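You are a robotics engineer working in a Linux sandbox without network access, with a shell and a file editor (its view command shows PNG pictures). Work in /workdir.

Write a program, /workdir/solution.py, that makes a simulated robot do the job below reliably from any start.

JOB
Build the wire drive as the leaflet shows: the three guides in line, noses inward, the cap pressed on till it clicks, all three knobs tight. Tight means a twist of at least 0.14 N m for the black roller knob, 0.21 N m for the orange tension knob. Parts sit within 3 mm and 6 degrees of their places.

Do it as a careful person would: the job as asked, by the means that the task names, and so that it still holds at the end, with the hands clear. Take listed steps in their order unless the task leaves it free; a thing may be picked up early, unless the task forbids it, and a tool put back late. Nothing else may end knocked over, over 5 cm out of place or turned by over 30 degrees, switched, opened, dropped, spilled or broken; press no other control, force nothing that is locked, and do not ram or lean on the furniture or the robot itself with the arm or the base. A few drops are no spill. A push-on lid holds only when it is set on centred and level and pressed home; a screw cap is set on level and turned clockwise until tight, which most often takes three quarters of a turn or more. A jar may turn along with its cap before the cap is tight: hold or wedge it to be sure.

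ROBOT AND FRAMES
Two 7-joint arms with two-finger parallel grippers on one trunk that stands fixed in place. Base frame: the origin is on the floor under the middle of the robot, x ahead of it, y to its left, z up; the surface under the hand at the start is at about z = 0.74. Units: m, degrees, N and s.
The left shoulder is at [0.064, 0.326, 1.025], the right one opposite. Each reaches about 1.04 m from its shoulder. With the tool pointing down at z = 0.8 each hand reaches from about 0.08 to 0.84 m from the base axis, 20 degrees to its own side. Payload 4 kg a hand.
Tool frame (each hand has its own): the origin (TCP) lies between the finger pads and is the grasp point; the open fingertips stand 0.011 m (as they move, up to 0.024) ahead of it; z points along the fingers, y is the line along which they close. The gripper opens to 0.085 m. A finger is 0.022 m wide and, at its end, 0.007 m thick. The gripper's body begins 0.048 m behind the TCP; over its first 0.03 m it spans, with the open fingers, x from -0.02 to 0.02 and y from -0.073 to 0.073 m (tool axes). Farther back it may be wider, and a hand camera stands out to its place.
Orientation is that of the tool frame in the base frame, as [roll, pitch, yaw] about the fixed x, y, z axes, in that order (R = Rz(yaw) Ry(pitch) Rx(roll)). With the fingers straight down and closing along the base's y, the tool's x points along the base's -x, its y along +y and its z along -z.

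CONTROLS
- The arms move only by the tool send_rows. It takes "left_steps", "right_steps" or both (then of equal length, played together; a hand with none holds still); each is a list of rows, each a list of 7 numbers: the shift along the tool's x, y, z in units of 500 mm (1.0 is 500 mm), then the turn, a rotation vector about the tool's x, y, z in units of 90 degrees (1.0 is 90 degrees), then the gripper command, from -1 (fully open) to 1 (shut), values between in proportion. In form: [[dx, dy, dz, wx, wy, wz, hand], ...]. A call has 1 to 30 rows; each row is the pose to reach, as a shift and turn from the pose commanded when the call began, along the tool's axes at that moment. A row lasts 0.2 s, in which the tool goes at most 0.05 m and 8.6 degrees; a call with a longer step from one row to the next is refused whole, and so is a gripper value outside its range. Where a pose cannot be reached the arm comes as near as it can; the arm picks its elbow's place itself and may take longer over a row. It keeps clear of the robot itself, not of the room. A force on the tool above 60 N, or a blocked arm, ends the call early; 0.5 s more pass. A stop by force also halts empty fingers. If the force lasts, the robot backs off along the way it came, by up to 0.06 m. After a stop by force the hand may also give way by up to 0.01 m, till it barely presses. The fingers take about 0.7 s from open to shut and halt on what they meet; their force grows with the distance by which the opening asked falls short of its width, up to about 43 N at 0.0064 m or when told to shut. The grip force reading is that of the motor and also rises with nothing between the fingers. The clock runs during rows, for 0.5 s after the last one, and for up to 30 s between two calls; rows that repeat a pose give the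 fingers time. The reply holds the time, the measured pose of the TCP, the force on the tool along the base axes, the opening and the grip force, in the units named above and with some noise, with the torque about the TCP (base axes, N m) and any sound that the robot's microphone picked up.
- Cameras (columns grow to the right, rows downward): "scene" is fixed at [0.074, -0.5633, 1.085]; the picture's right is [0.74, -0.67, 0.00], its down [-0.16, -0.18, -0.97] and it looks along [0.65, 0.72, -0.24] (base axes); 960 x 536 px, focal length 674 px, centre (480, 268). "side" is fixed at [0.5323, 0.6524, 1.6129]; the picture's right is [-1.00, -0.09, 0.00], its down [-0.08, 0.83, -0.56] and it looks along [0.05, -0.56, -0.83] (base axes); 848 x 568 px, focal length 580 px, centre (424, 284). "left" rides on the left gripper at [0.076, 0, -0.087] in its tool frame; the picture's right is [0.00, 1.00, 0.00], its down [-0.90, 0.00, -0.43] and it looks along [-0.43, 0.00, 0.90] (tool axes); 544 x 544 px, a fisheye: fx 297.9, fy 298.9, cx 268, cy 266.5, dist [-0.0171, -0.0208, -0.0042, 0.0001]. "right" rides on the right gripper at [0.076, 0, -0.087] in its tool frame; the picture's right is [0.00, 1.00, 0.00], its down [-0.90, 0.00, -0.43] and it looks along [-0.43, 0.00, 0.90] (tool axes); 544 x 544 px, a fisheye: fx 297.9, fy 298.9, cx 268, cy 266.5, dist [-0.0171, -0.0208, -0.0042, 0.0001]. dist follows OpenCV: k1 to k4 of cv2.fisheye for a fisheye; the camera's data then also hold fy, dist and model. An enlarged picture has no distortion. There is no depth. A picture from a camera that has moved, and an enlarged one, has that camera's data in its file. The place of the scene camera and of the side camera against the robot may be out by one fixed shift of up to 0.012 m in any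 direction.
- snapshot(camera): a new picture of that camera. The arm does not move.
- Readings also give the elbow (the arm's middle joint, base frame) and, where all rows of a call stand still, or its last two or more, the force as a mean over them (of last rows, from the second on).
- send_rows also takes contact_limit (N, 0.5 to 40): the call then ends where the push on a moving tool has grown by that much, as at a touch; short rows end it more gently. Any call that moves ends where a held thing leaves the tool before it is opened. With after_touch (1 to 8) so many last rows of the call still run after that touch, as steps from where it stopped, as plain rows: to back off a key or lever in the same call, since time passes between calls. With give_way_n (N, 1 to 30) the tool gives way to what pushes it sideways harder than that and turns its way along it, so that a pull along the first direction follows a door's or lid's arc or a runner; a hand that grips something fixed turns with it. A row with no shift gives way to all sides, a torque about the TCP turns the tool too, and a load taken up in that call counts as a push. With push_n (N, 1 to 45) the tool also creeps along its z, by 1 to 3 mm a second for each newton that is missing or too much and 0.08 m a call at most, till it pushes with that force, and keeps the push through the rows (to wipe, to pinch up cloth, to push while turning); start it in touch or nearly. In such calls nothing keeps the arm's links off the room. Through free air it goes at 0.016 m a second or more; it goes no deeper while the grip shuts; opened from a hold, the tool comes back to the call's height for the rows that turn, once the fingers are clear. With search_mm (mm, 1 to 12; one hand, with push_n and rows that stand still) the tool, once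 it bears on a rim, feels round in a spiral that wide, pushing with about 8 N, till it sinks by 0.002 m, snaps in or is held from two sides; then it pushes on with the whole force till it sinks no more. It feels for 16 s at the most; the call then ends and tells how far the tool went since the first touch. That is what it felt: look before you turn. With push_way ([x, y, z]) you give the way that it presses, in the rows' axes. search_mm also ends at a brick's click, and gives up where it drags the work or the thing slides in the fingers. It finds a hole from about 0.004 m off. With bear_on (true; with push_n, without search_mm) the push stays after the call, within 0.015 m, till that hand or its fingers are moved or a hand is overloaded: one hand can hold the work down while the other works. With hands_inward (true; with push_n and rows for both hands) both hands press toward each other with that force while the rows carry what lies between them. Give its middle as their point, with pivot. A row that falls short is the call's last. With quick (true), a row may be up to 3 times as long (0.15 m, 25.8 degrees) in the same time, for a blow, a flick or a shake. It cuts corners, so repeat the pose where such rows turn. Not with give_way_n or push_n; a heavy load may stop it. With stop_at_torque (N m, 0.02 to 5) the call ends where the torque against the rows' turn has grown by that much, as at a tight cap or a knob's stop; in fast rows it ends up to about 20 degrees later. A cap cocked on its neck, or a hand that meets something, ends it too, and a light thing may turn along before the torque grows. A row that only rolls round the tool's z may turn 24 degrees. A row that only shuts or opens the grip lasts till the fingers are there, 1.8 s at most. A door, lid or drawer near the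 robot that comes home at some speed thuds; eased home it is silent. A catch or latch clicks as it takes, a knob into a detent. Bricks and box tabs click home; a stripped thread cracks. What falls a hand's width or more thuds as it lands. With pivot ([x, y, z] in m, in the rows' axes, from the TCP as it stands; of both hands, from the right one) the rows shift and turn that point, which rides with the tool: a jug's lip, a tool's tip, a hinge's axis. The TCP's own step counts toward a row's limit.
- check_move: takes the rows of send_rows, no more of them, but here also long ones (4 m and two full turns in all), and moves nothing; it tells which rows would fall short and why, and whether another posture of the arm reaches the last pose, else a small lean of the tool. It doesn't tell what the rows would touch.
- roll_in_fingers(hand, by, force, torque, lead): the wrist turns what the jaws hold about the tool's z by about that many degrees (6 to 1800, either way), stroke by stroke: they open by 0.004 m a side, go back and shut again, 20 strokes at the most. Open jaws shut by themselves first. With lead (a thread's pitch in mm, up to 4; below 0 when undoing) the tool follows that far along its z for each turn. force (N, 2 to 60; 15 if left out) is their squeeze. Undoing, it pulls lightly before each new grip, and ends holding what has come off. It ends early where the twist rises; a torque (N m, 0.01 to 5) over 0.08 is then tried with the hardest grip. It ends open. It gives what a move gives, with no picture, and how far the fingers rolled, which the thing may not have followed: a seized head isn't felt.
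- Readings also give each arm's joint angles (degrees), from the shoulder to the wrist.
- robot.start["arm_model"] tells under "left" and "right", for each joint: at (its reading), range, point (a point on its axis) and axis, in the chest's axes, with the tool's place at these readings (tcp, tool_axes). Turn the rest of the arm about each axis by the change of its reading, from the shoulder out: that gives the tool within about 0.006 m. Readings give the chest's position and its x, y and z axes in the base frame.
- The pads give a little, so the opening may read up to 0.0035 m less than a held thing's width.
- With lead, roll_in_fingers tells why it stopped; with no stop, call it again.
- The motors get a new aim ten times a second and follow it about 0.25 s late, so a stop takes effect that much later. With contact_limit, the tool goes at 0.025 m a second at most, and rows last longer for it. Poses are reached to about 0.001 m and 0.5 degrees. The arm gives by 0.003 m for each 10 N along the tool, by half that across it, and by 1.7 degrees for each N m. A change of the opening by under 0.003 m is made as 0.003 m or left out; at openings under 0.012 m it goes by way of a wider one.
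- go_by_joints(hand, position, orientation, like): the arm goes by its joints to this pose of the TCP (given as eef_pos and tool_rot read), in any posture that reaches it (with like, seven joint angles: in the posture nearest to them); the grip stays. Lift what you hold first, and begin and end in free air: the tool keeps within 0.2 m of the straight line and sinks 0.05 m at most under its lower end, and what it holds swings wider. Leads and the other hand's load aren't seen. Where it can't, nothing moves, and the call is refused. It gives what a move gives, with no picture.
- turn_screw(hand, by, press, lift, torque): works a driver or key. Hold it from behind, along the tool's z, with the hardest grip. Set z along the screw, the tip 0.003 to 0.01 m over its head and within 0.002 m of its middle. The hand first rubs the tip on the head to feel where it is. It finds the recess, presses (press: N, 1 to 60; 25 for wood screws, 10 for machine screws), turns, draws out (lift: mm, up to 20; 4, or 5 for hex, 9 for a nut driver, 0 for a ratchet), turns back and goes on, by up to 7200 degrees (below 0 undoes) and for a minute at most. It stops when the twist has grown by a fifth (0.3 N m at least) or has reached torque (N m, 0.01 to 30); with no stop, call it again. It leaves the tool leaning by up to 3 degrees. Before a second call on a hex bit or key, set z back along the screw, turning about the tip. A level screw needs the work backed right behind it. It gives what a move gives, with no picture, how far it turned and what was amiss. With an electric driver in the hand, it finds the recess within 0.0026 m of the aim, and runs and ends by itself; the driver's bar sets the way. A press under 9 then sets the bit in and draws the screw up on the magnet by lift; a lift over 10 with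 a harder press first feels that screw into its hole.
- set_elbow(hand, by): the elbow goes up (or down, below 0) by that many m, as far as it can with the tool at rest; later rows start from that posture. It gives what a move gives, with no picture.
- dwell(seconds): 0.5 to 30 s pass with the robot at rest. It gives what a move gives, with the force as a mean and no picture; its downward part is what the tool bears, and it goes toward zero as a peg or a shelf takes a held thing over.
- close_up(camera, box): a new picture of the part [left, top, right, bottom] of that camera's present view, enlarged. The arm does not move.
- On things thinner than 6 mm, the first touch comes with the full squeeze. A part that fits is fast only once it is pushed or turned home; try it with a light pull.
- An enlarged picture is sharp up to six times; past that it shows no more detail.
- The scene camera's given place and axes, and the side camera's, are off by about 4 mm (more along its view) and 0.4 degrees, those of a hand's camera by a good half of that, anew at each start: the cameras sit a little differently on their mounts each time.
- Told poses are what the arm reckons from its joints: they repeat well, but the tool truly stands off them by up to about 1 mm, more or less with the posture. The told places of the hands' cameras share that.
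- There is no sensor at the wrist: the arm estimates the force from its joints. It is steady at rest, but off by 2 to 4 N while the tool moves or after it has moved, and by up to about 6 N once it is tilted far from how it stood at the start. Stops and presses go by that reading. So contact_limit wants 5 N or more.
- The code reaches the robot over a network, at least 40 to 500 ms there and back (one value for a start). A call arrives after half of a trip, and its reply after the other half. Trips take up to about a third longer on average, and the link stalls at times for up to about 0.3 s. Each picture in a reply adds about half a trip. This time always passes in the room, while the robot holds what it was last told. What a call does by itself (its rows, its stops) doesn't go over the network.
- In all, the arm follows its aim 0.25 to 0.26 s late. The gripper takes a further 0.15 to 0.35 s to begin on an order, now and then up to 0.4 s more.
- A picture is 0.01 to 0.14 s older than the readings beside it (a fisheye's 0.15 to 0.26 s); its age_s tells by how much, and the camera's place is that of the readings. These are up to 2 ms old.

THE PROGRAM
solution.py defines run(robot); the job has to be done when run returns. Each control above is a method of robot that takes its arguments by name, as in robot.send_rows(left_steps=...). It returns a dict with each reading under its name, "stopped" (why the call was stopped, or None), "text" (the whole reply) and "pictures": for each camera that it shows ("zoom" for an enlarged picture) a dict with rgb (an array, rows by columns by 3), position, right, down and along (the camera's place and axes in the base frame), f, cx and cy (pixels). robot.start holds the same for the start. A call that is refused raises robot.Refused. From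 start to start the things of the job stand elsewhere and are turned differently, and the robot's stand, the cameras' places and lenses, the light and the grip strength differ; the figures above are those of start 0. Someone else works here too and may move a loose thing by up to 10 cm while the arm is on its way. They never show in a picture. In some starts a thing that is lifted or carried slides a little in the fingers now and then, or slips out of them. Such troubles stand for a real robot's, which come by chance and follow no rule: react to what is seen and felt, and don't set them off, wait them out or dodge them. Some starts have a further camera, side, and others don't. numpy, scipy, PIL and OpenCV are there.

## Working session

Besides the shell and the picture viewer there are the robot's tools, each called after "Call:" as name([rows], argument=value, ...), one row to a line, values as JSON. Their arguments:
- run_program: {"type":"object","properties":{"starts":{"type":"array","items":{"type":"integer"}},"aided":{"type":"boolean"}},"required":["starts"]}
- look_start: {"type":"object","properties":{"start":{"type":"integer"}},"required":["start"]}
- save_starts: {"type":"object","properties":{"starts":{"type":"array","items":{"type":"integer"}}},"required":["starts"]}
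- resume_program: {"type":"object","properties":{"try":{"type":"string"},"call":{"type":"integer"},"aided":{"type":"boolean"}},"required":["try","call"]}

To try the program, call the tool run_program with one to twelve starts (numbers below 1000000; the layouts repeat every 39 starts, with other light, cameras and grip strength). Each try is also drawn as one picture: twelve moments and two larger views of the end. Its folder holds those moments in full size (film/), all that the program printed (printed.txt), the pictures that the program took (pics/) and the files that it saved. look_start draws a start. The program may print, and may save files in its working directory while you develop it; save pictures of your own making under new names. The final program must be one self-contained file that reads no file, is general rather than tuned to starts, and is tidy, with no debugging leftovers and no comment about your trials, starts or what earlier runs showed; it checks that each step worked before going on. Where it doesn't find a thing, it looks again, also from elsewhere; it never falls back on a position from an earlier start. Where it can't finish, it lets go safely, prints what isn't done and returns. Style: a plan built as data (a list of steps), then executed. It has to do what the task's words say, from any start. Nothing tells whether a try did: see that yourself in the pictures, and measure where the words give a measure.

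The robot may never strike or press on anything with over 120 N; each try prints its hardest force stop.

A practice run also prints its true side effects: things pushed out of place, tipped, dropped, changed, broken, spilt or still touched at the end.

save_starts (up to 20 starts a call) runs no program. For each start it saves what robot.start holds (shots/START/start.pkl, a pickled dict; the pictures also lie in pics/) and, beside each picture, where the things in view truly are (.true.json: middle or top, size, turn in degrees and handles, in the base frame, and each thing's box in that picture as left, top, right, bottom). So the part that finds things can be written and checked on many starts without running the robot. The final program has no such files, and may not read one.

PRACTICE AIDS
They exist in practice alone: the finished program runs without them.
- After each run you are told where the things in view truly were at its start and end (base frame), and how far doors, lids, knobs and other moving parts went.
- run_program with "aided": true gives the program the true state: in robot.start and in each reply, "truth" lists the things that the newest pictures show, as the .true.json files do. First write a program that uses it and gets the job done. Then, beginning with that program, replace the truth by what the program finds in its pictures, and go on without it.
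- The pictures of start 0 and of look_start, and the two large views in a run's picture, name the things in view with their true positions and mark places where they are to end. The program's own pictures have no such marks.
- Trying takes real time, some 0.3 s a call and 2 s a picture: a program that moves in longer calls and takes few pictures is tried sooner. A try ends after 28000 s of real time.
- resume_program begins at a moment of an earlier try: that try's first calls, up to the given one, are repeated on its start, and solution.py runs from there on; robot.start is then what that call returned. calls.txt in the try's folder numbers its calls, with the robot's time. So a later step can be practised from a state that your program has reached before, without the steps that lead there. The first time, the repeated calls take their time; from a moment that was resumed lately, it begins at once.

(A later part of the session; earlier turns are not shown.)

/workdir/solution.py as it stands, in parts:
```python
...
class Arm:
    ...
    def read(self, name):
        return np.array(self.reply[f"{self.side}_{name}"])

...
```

```bash
cd /workdir && ./build.sh && wc -l solution.py && awk 'length>120' solution.py | wc -l && grep -n -i -E "dbg|debug|truth|start [0-9]|trial|open\(|pickle|imwrite" solution.py | head -20; cp solution.py final_v2.py; python -c "import ast;ast.parse(open('solution.py').read())"; cat build.sh
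```

```text
1919 solution.py
0
554:            trials = [model(x + 0.01 * e, i) for e in np.eye(len(x))]
556:                                  for C, U in trials]).T / (0.01 * scale))
#!/bin/bash
cd /workdir; cat src/*.py "$@" > solution.py; python3 -m py_compile solution.py
```

```bash
cd /workdir && cat src/g_plan.py src/h_job.py | head -1100
```

```text
# ---------------------------------------------------------------- choosing how to hold a part

Hold = namedtuple("Hold", "grip tilt tool")  # tool: the tool's pose in the part's frame
Stance = namedtuple("Stance", "cost tool")
Route = namedtuple("Route", "cost arm hold take put", defaults=(None,) * 4)
TILTS = (0, -5, 5, -10, 10, -15, 15, -20, 20, -30, 30)
FINE_TILTS = [tilt for tilt in np.arange(-25, 26, 2.5) if tilt % 15]


def holds(kind):
    for tilt, grip in product(TILTS, kind.grips):
        dip = abs(np.sin(np.radians(tilt)))
        aside = np.sign(tilt) * min(4.0, 12 * dip)
        for flip in (0, 180) if kind.folds == 1 else (0,):
            yield Hold(grip, tilt, grip.frame @ shift(z=grip.low + (10 - abs(aside)) * dip) @ turn(z=flip)
                       @ DOWN @ turn(y=tilt) @ shift(x=aside, z=-fingertip(grip.width)))


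@lru_cache
def wide_holds(kind):
    """Holds from all round for a fallen or hemmed-in part, each with what speaks against it; the firmest first."""
    found, flips = [], (0, 180) if kind.folds == 1 else (0,)
    ways = [*product(kind.grips + kind.spare_grips, range(-180, 180, 15)), *product(kind.grips, FINE_TILTS)]
    for (grip, tilt), flip, depth, aside in product(ways, flips, (8, 5, 3, 1), (0, -6, 6, -9, 9)):
        tip, strip = fingertip(grip.width), np.arange(grip.low, grip.high + 0.1)
        tool = shift(z=strip.mean()) @ turn(z=flip) @ DOWN @ turn(y=tilt) @ shift(x=aside, z=depth - tip)
        x, _, z = apply(inv(tool), strip[:, None] * (0, 0, 1)).T
        bearing, tool = np.sum((abs(x) < 9.5) & (z < tip - 1.5)), grip.frame @ tool
        if (bearing >= 4 and kind.shape.distance(apply(tool, hand_points(grip.width + 4))).min() > 1
                and hand_shape(grip.width + 4).distance(apply(inv(tool), kind.shape.points)).min() > 0):
            found.append((max(0, 8 - bearing) + (8 - depth) / 8 + (aside / 7) ** 2, Hold(grip, tilt, tool)))
    return sorted(found, key=lambda f: f[0])


def rests(kind, grip):
    """The steady ways to put a held part down, each with how far that is from standing."""
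    for angle, cost in ((0, 0), (90, 20), (-90, 20), (180, 0 if kind.reversible else 40)):
        T = turn(z=grip.heading) @ turn(x=angle) @ turn(z=-grip.heading) @ shift(*-kind.centre)
        height = -apply(T, kind.shape.points)[:, 2].min()
        if height < 22:
            yield cost, shift(z=height) @ T


def best_stance(arm, tools, opening, moves, obstacles, bench, roomy, roll=0):
    """Of the tool poses the one that is best in reach, also after each of the moves, clear of the obstacles
    by about roomy, and near that roll of the wrist."""
    points, best = hand_points(opening), Stance(np.inf, None)
    near = [(shape, T) for shape, T in obstacles if norm(T[:2, 3] - tools[0][:2, 3]) < 260 or shape is BASE]
    for tool in (tool for tool in tools if slant(tool) < 63):
        spare = min(arm.spare_reach(move @ tool) for move in [np.eye(4), *moves])
        azimuth, *_, elbow, twist, bend, wrist = arm.posture(tool)
        across = -np.sign(arm.shoulder[1]) * azimuth
        cost = (max(0, 20 - spare) / 10 + max(0, abs(wrist) - 140) / 8 + abs(wrist - roll) / 200
                + max(0, slant(tool) - 30) ** 2 / 300 + max(0, abs(twist) - 40) / 20
                + max(0, 35 - bend, bend - 90) / 10 + max(0, across - 62) / 4)
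        if (spare > 0.5 and abs(wrist) < 165 and elbow < 138 and abs(twist) < 75 and 12 < bend < 104 and across < 75
                and cost < best.cost):
            hand = apply(tool, points)
            room = distances(hand, near).min() if hand[:, 2].min() > TABLE + 2 else 0
            cost += 8 * max(0, 1 - room / roomy) ** 2 if room > 0.1 * roomy else np.inf
            cost += np.clip(10 - bench.distance(hand).min(), 0, 60) / 8
            best = min(best, Stance(cost, tool), key=lambda stance: stance.cost)
    return best


# ---------------------------------------------------------------- the job

HOVER = 60.0  # a carried part's foot over the plate
PROUD = 4.5  # a part that stands higher than this over its rest has not gone on
DETOUR = 6.0  # what it costs to put a part down and take it anew
ATTEMPTS = 12
SURVEY = [(570, 190), (800, 200), (800, 470), (550, 470), (570, -50), (760, -50), (790, -320), (550, -320)]
FAR_SIDE = [(930, 450), (930, 150), (930, -200)]


@dataclass(eq=False)
class Part:
    """A loose part."""
    kind: Kind
    pose: np.ndarray


Load = namedtuple("Load", "arm kind hold held")  # held: the tool's pose in the part's frame, as seen


def fitted(base, places):
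    return [(place.kind.shape, base @ place.seat) for place in places]


class Job:
    def __init__(self, robot):
        self.sounds = []
        self.arms = [Arm(robot, side, self.sounds) for side in ("left", "right")]
        self.active, self.load = self.arms[1], None
        self.base, self.bench, self.parts, self.seated = None, Bench(), [], []
        self.doubts = []  # points near which a missing part may be
        self.failures = []  # the routes that did not get the present part

    # ---- what is known

    def bodies(self, but=None):
        seated = [place for place in self.seated if place is not but]
        loose = [(part.kind.shape, part.pose) for part in self.parts if part is not but]
        return [(BASE, self.base), *fitted(self.base, seated), *loose]

    def loose(self, kind):
        return [part for part in self.parts if part.kind is kind]

    def missing(self):
        needed = [place.kind for place in PLACES if place not in self.seated]
        return [kind for kind in KINDS if len(self.loose(kind)) < needed.count(kind)]

    def clear_height(self):
        """The height of the TCP at which an empty hand passes over all."""
        top = max([38.5] + [place.seat[2, 3] + place.kind.height for place in self.seated])
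        return TABLE + PLATE + top + (65 if self.missing() else 40)

    def park(self, arm):
        arm.travel(arm.upright([330, 1.45 * arm.shoulder[1], HIGH], np.clip(arm.roll, -90, 90)), HIGH)

    def arm_for(self, spot):
        return min(self.arms, key=lambda arm: norm(arm.shoulder[:2] - spot[:2]) - 60 * (arm is self.active))

    def use(self, arm):
        if arm is not self.active:
            self.park(self.active)
        self.active = arm

    # ---- finding things

    def scan(self, spot, roll=0):
        """Looks down on the table from over the spot, notes what has come or gone, and gives the new blobs."""
        arm = self.arm_for(spot)
        self.use(arm)
        if self.load is None:
            arm.fingers(OPEN, wait=False)
        tool = arm.upright([*spot, HIGH], roll) @ shift(x=-arm.mount[0, 3])
        arm.travel(arm.peering(tool), self.clear_height())
        overview = Overview(arm.snapshot())
        if self.base is None:
            for guess in overview.base_guesses():
                fit = locate_base(overview.view, guess, fitted(guess, self.seated), 8, 6)
                if fit.score > 0.35:
                    self.base = level(fit.pose, TABLE + PLATE)
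            return []
        self.bench.note(overview, self.base)
        self.parts = [part for part in self.parts if not overview.empty_at(part.pose[:3, 3], part.kind.radius + 4)]
        new = []
        for blob in overview.blobs(self.bodies()):
            if distances(blob.point[None], self.bodies())[0] > 3 and all(norm(blob.point - b.point) > 12 for b in new):
                new.append(blob)
                self.identify(arm, blob)
        return new

    def identify(self, arm, blob):
        """Takes an enlarged picture of a blob and notes the part that explains it best, if any does."""
        view = arm.look(around(shift(*blob.point), 45 if blob.area > 1500 else 30, -10, 20))
        found = []
        for kind in KINDS:
            mismatch = norm(blob.colour - kind.colour)
            if mismatch < 1.0 and blob.area > 0.6 * kind.radius ** 2:
                rise = (view.eye[2] - TABLE - 0.55 * kind.height) / (view.eye[2] - blob.point[2])
                x, y, _ = view.eye + rise * (blob.point - view.eye) - kind.shape.middle
                pose, score, count = locate(view, kind, shift(x, y, TABLE), self.bodies(), 13, 180)
                score -= 0.25 * max(0, mismatch - 0.25)
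                if score > (0.42 if kind.folds > 20 else 0.58):
                    found.append((count * (score - 0.3), Part(kind, pose)))
        if found:
            part = max(found, key=lambda f: f[0])[1]
            if part.kind in self.missing() and all(norm(gap(part.pose, p.pose)[:2]) > 14 for p in self.parts):
                self.parts.append(part)

    def lookouts(self, near):
        """Spots to look from, with the wrist's roll: all over the table, round the base, and all over again."""
        def nearest(spots):
            return spots if near is None else sorted(spots, key=lambda spot: norm(near[:2] - spot))

        yield from ((spot, 0) for spot in nearest(SURVEY + FAR_SIDE))
        if self.base is not None:
            ring = apply(self.base, [(150, 0, 0), (0, 130, 0), (-150, 0, 0), (0, -130, 0)])[:, :2]
            yield from ((spot, roll) for roll in (0, 110) for spot in nearest(list(ring)))
        for roll in (100, -100):
            yield from ((spot, roll) for spot in nearest(list(product((420, 660), (400, 160, -80, -320)))))

    def search(self, found, near=None):
        for spot, roll in self.lookouts(near):
            if found():
                break
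            self.scan(spot, roll)
        return found()

    def find_base(self, near):
        if not self.search(lambda: self.base is not None, near):
            raise Hopeless("the base is not to be seen")

    def circle(self, arm, areas, stations=((-110, 0), (0, 0), (110, 0))):
        """Pictures of each area (a set of points) from several sides; a station is the wrist's roll and a height."""
        self.use(arm)
        arm.fingers(OPEN, wait=False)
        way = 1 if arm.roll < 0 else -1
        for roll, rise in stations:
            tool = arm.upright([*np.vstack(areas).mean(0)[:2], self.clear_height() + rise], way * roll) @ shift(x=-15)
            arm.travel(arm.peering(tool), self.clear_height())
            yield [arm.look(points) for points in areas]

    def calibrate(self, arm):
        """Finds how the camera sits on the hand, from views of the base."""
        sights, start = [], self.base
        for view, in self.circle(arm, [around(start, 75, 0, 20)], ((-110, 5), (0, 60), (0, 0), (110, 5))):
            pose, score, _ = locate_base(view, start, [], 12, 3)
            if score < 0.35:
                self.base = None
                raise Trouble("the base is not where it was")
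            sights.append((view, inv(view.camera) @ pose))
        sigma = np.array([2.5, 2.5, 2.5, 0.3, 0.3, 0.3, 5, 5, 0.5, 0.01, 0.01, 3])

        def model(x, i):
            return sights[i][0].tool @ nudged(arm.told_mount, x[:6]), nudged(start, x[6:])

        def misfit(x):
            poses = [model(x, i) for i in range(len(sights))]
            errors = [gap(inv(camera) @ base, seen) for (camera, base), (_, seen) in zip(poses, sights)]
            return np.r_[np.ravel(np.array(errors) / (0.3, 0.3, 0.5, 1, 1, 0.3)), x / sigma]

        x = least_squares(misfit, np.zeros(12)).x
        x = adjust([(view, BASE, []) for view, _ in sights], model, x, sigma, (1.5, 1, 0.7, 0.5))
        arm.mount, self.base = nudged(arm.told_mount, x[:6]), nudged(start, x[6:])

    def survey(self):
        """Finds the base, calibrates the hand cameras on it, and then finds the parts."""
        self.use(self.arms[0])
        self.find_base(None)
        for arm in sorted(self.arms, key=lambda arm: arm is not self.active):
            self.calibrate(arm)
        for spot in SURVEY:
            self.scan(spot)
        self.search(lambda: not self.missing())

    def sight_base(self, arm):
        """Takes the base's pose anew from where the hand is, which cancels the arm's own errors there."""
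        others = fitted(self.base, self.seated)
        if self.load is not None:
            others.append((self.load.kind.shape, arm.tool @ inv(self.load.held)))
        pose, score, _ = relocate_base(arm.look(around(self.base, 80, 0, 20)), self.base, others)
        if score < 0.35:
            self.base = None
            raise Trouble("the base is not where it was")
        self.base = pose

    # ---- choosing arms and holds

    @contextmanager
    def trying(self, route):
        """Notes the route as one that has failed if there is trouble."""
        try:
            yield
        except Trouble:
            self.failures.append(route)
            raise

    def mistrust(self, arm, hold):
        return sum((failed.arm is arm)
                   + (failed.hold.grip == hold.grip) * (1 + 2 * (abs(failed.hold.tilt - hold.tilt) < 5))
                   for failed in self.failures)

    def taking(self, arm, hold, part, obstacles):
        """The best stance in which to take a standing part."""
        return best_stance(arm, [part.pose @ S @ hold.tool for S in part.kind.likenesses], hold.grip.width + 14,
                           [shift(z=45)], [*obstacles, (UNDER_PLATE, self.base)], self.bench, 12, arm.roll)

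    def hemmed_in(self, part):
        """Whether a part is hard to get at, or will be so by its turn, beside what is then on the plate."""
        before = PLACES[:max(n for n, place in enumerate(PLACES) if place.kind is part.kind)]
        now, later = (min(self.taking(arm, hold, part, [(BASE, self.base), *fitted(self.base, places)]).cost
                          for hold, arm in product(holds(part.kind), self.arms)) for places in ([], before))
        return later == np.inf or later > now + 2

    def route(self, kind, part, targets, turning=False):
        """The best arm and hold to take the part, if one is given, and to put it in one of the target poses."""
        best, obstacles = Route(np.inf), [*self.bodies(but=part), (UNDER_PLATE, self.base)]
        moves = [shift(z=min(60, TABLE + PLATE + HOVER - targets[0][2, 3]))]
        moves += [about(targets[0][:3, 3], angle) for angle in (-50, 50) if turning]
        for hold, arm in product(holds(kind), self.arms):
            cost = (abs(hold.tilt) / 4 + 2 * DETOUR * (turning and hold.tilt != 0)
                    + 0.7 * kind.grips.index(hold.grip) + 0.5 * (arm is not self.active) + self.mistrust(arm, hold))
            take = Stance(0, arm.tool)
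            if cost < best.cost and isinstance(part, Part):
                take = self.taking(arm, hold, part, self.bodies(but=part))
            if cost + take.cost < best.cost:
                put = best_stance(arm, [T @ hold.tool for T in targets], hold.grip.width + 4, moves, obstacles,
                                  self.bench, 4, 90 if turning else arm.wrist_roll(take.tool))
                if cost + take.cost + put.cost < best.cost:
                    best = Route(cost + take.cost + put.cost, arm, hold, take.tool, put.tool)
        return best

    def approaches(self, spot):
< truncated lines 297-516 >
...kind, seat, self.bodies(), 3, 180 if kind.folds > 2 else 8)
        error = gap(seat, pose)
        if score < 0.35 or norm(error[:2]) > 2.8:
            self.doubts.insert(0, seat[:3, 3])
            raise Trouble("it is not on its seat")
        if kind.folds in (1, 2) and abs(error[5]) > 4:
            self.parts.append(Part(kind, pose))
            raise Trouble("it is not in line")
        self.seated.append(place)
        self.doubts, self.failures = [], []

    def reach_for(self, place, kind, opening, rise):
        """Brings a hand over a seated part; gives the route and the tool's pose at the part."""
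        route = self.route(kind, place, self.seats(place), place.tight > 0)
        if route.cost == np.inf:
            raise Hopeless("no hand can get at it")
        arm, in_base = route.arm, inv(self.base) @ route.put
        self.use(arm)
        arm.fingers(opening, wait=False)
        arm.travel(shift(z=rise) @ route.put, self.clear_height())
        self.sight_base(arm)
        return route, self.base @ in_base

    # ---- parts that have gone missing

    def examine(self, kind, middles, hints):
        """The best sighting of a part in the tiles with those middles, from three sides."""
        areas = [around(shift(*middle), TILE + 0.7 * kind.radius, -15, 15) for middle in middles]
        views = list(zip(*self.circle(self.arm_for(np.mean(middles, 0)), areas)))
        for part in self.parts:  # a falling part may have shoved its neighbours
            if norm(part.pose[:3, 3] - middles[0]) < TILE + part.kind.radius:
                fit = max((locate(view, part.kind, part.pose, [], 20, 180) for view in views[0]), key=lambda f: f.score)
                part.pose = fit.pose if fit.score > 0.55 and fit.count > 100 else part.pose
        found, missed = [], [apply(route.take, (0, 0, fingertip(route.hold.grip.width))) for route in self.failures]
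        for middle in middles:
            score, pose = find_fallen(views.pop(0), kind, middle, self.bodies(), hints)
            found.append(Sighting(score - 0.08 * sum(norm(p - apply(pose, kind.centre)) < 25 for p in missed), pose))
        return ranked(found)[0]

    def confirm(self, part):
        """The pose of a newly seen part, going by a closer look from three sides."""
        self.parts.remove(part)
        score, pose = self.examine(part.kind, [apply(part.pose, part.kind.centre)], [part.pose])
        if score < 0.3:
            return part.pose
        pose = part.kind.righted(pose)
        if lean(pose) > 20 or pose[2, 3] > TABLE + 6:
            return pose
        return shift(*(apply(pose, part.kind.centre) - apply(part.pose, part.kind.centre))[:2]) @ part.pose

    def hunt(self, kind):
        """The pose of a missing part. The longer nothing better shows, the less clear a sighting may be."""
        near = self.doubts[0] if self.doubts else self.active.tool[:3, 3]
        lookouts = [*((doubt[:2], 0) for doubt in self.doubts), *self.lookouts(near)]
        plate_turn = 0 if norm(near[:2] - self.base[:2, 3]) < 160 else len(lookouts) - 1
        patience = min(5 + 8 * len(self.failures), len(lookouts) - 1)
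        place = next(place for place in PLACES if place not in self.seated)
        best, examined = Sighting(0.0, None), []
        for n, (spot, roll) in enumerate(lookouts):
            blobs = self.scan(spot, roll)
            if kind not in self.missing():
                return self.confirm(self.loose(kind)[-1])
            for blob in sorted(blobs, key=lambda blob: norm(blob.point - near)):
                if (best.score < 0.55 and norm(blob.colour - kind.colour) < 0.6 and blob.area < 2 * kind.outline
                        and self.bench.distance(blob.point[None])[0] > 0
                        and all(norm(blob.point - point) > 15 for point in examined)):
                    examined.append(blob.point)
                    best = ranked([best, self.examine(kind, [blob.point], [])])[0]
            if n == plate_turn and best.score < 0.55:
                hints = [self.base @ place.seat @ shift(z=place.rest)] if place.kind is kind else []
                best = ranked([best, self.examine(kind, apply(self.base, OVER_PLATE), hints)])[0]
            if best.score > np.interp(n, (0, patience), (0.55, 0.3)):
                return best.pose
        raise Hopeless(f"the {kind.name} is not to be seen")

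    def rescue(self, kind, pose):
        """Takes a part that lies in any pose, and puts it on the table: standing, or at least nearer to that."""
        for play, skew in ((8, 0), (8, 8), (3, 0), (12, 15), (20, 30)):
            route = self.rescue_route(kind, pose, play, skew)
            if route.arm is not None:
                break
        else:
            if not self.make_room(Part(kind, pose)):
                raise Hopeless(f"no hand can get at the {kind.name}")
            self.doubts = [pose[:3, 3]]
            return
        arm, self.doubts = route.arm, [pose[:3, 3]]
        self.use(arm)
        arm.fingers(route.hold.grip.width + play, wait=False)
        with self.trying(route):
            arm.travel(route.take @ shift(z=-45), self.clear_height())
            self.grasp(arm, route.hold, route.take, 3.5)
            self.load = Load(arm, kind, route.hold, route.hold.tool)
            back, points = arm.tool @ shift(z=-45), apply(inv(route.hold.tool), kind.shape.points)
            here, there = (distances(apply(T, points), [(UNDER_PLATE, self.base)]).min() for T in (arm.tool, back))
            upward = pose[2, 3] > TABLE + PLATE / 2 or there < min(here, 10)
            self.draw_out(shift(z=40) @ arm.tool if upward else back)
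        self.set_down(route.put)

    def gather(self):
        """Finds the missing parts; one that has toppled or lies on the base is stood on the table."""
        for _ in range(ATTEMPTS):
            if not self.missing():
                return
            kind, place = self.missing()[0], next(place for place in PLACES if place not in self.seated)
            pose = kind.righted(self.hunt(kind))
            errors = np.array([gap(seat, pose) for seat in self.seats(place)])
            error = errors[norm(errors[:, 3:]).argmin()]
            if lean(pose) < 12 and pose[2, 3] < TABLE + 5:
                self.parts.append(Part(kind, level(pose, TABLE)))
            elif (kind is place.kind and norm(error[:2]) < 2.8 and error[2] < place.rest + PROUD and lean(pose) < 8
                  and (kind.folds not in (1, 2) or abs(error[5]) < 4)):
                self.seated.append(place)
            else:
                self.rescue(kind, pose)
        raise Hopeless(f"the {kind.name} cannot be made to stand")

    # ---- turning knobs

    def leeway(self, arm, place, tool):
        """How far the tool can swing from that pose about a knob's axis, clockwise (below 0) and the other way."""
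        axis, limits = (self.base @ place.seat)[:3, 3], []
        points, obstacles = hand_points(place.kind.grips[0].width + 8), self.bodies(but=place)
        for way in (-1, 1):
            angle = 0
            while abs(angle) < 170:
                T = about(axis, angle + 5 * way) @ tool
                if (arm.spare_reach(T) < 3 or way * arm.wrist_roll(T) > 155
                        or distances(apply(T, points), obstacles).min() < 0.5):
                    break
                angle += 5 * way
            limits.append(angle)
        return limits

    def swing(self, arm, place, tool, angle, gripping):
        """Swings the hand about a knob's axis to that angle from the pose; tells whether the twist stopped it."""
        axis, start = (self.base @ place.seat)[:3, 3], arm.swung(tool)
        rows = 30 if gripping else 2 + int(abs(angle - start) / 7)
        poses = [about(axis, a) @ tool for a in np.linspace(start, angle, rows + 1)[1:]]
        if gripping:
            return arm.follow(poses, stop_at_torque=place.tight + 0.16)
        arm.glide(poses)
        return arm.settle(poses[-1], 0.7)

    def stroke(self, arm, place, tool, start, end):
        """Grips the knob with the hand swung to one angle, and turns it to the other."""
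        self.swing(arm, place, tool, start, False)
        arm.fingers(0)
        if abs(arm.opening - place.kind.grips[0].width) > 3.5:
            raise Trouble("the fingers did not close on it as they should")
        for _ in range(3 if slant(tool) > 2 else 1):  # as a leaning arm sets off, its friction may pass for a twist
            stiff = self.swing(arm, place, tool, end, True)
            if start - arm.swung(tool) > 10:
                break
        arm.fingers(place.kind.grips[0].width + 8)
        return stiff

    def sight_knob(self, arm, place):
        """A knob's pose in the base's frame, with its height."""
        kind, seat, others = place.kind, self.base @ place.seat, self.bodies(but=place)
        view = arm.look(around(seat, kind.radius + 6, 0, kind.height))
        pose = locate(view, kind, seat, others, 6, 180).pose
        return refine(view, kind.shape, pose, (3, 3, 3, 0.01, 0.01, 3), others, depth=0.01).pose

    def holds_fast(self, arm, place, hold, tool):
        """Whether the knob is down, and stays as it is under well over its twist or the slipping hardest grip."""
        fold, before = 360 / place.kind.folds, self.sight_knob(arm, place)
        if before[2, 3] > (self.base @ place.seat)[2, 3] + 4:
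            return False
        ahead, back = self.leeway(arm, place, tool)
        start = np.clip(arm.swung(tool), ahead + 1.25 * fold, back - fold / 2)
        start += wrap(heading(before) - heading(tool @ inv(hold.tool)) - start, fold)
        self.stroke(arm, place, tool, start, start - 0.75 * fold)
        return abs(wrap(heading(self.sight_knob(arm, place)) - heading(before), fold)) < fold / 7

    # ---- the plan's actions

    def seat(self, place):
        """Brings a part to its seat, by way of a free spot where one hold will not do well for both ends."""
        kind, turning = place.kind, place.tight > 0

        def choose():
            routes = [(part, self.route(kind, part, self.seats(place), turning)) for part in self.loose(kind)]
            return min(routes, key=lambda r: r[1].cost)

        self.gather()
        if place in self.seated:
            return
        if place.covers:
            self.align(place.covers)
        part, route = choose()
        if route.cost > DETOUR and route.cost > DETOUR + self.route(kind, None, self.seats(place), turning).cost:
            self.fetch(part, heading(self.base @ place.seat))
            part, route = choose()
        if route.cost == np.inf:
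            raise Trouble("no hand can bring it to its seat")
        self.take(part, route)
        self.insert(place, route.put)
        self.check_seat(route.arm, place)

    def align(self, place):
        """Looks whether a seated part is still in line, and seats it anew if not."""
        if place not in self.seated:
            return self.seat(place)
        route, _ = self.reach_for(place, place.kind, 40, 40)
        self.seated.remove(place)
        return self.check_seat(route.arm, place)

    def press(self, place):
        """Pushes the cap home with the shut fingers."""
        top = place.kind.height
        route, tool = self.reach_for(place, replace(place.kind, grips=[Grip(0, 0, top, top)]), 0, 35)
        arm = route.arm
        arm.settle(shift(z=6) @ tool)
        arm.move(shift(z=-3) @ tool, 1, contact_limit=8)
        arm.follow([arm.tool] * 12, push_n=32, push_way=arm.down)
        home = arm.tool[2, 3] < tool[2, 3] + 2
        arm.rise(35)
        if not (home or any("snap" in sound or "click" in sound for sound in self.sounds)):
            raise Trouble("it has not clicked")

    def screw(self, place):
        """Turns a knob down till it is tight."""
        route, tool = self.reach_for(place, place.kind, place.kind.grips[0].width + 10, 28)
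        arm, tool = route.arm, shift(z=place.rest / 3) @ tool
        arm.settle(shift(z=26) @ tool)
        if arm.move(shift(z=1) @ tool, 4, contact_limit=8):
            raise Trouble("the hand met something on its way down")
        turns, in_base = 0, inv(self.base) @ tool
        while turns < 4 * place.rest / PITCH:
            if route.hold.tilt:
                ahead, back = self.leeway(arm, place, tool)
                back = min(back, ahead + 170)
                stiff = self.stroke(arm, place, tool, back, ahead) or turns > place.rest / PITCH - 1
                turns += max(back - ahead, 60) / 360
            else:
                stiff = arm.call("roll_in_fingers", hand=arm.side, by=1800, lead=PITCH, torque=place.tight + 0.08)
                turns += max(arm.reply.get("fingers rolled", 0), 180) / 360
                arm.settle(about(tool[:3, 3], arm.swung(tool)) @ tool, 0.5)
            self.sight_base(arm)
            tool = self.base @ in_base
            if stiff and self.holds_fast(arm, place, route.hold, tool):
                return arm.rise(28)
        raise Trouble("it does not get tight")

    # ---- running the plan

    def free_hand(self):
        """Takes the hand up from whatever it was at, and puts down what it holds."""
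        arm = self.active
        if self.load is not None and arm.tool[2, 3] < self.clear_height():
            self.draw_out(arm.drawn_in(shift(z=12) @ arm.tool))
        if self.load is not None and arm.opening < self.load.hold.grip.width - 3:
            self.doubts.insert(0, arm.tool[:3, 3])
            self.load = None
        if self.load is None:
            arm.fingers(min(OPEN, max(arm.opening + 6, OPEN * (1 - arm.command) / 2)))
        arm.rise(self.clear_height() - arm.tool[2, 3])
        self.find_base(arm.tool[:3, 3])
        if self.load is not None:
            self.put_away()

    def persist(self, name, action, *arguments):
        """Tries an action till it has worked."""
        for attempt in range(ATTEMPTS):
            try:
                if attempt:
                    self.free_hand()
                return action(*arguments)
            except MISHAPS as trouble:
                print(f"{name}: {trouble}")
        raise Hopeless(f"{name} has failed too often")

    def withdraw(self):
        """Lets go of everything and takes the hand out of the way."""
        for move in (self.free_hand, self.free_hand, lambda: self.park(self.active)):
            try:
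                move()
            except (Hopeless, *MISHAPS) as trouble:
                print(f"withdrawing: {trouble}")


def run(robot):
    job = Job(robot)
    steps = [("look the bench over", job.survey), ("clear the base's sides", job.bring_out)]
    steps += [(f"{action} the {place.kind.name}", getattr(job, action), place) for action, place in PLAN]
    try:
        while steps:
            job.persist(*steps[0])
            steps.pop(0)
    except Hopeless as reason:
        print(f"Stopped: {reason}.")
    job.withdraw()
    print(f"Not done: {', '.join(name for name, *_ in steps)}." if steps else "The wire drive is built.")
```

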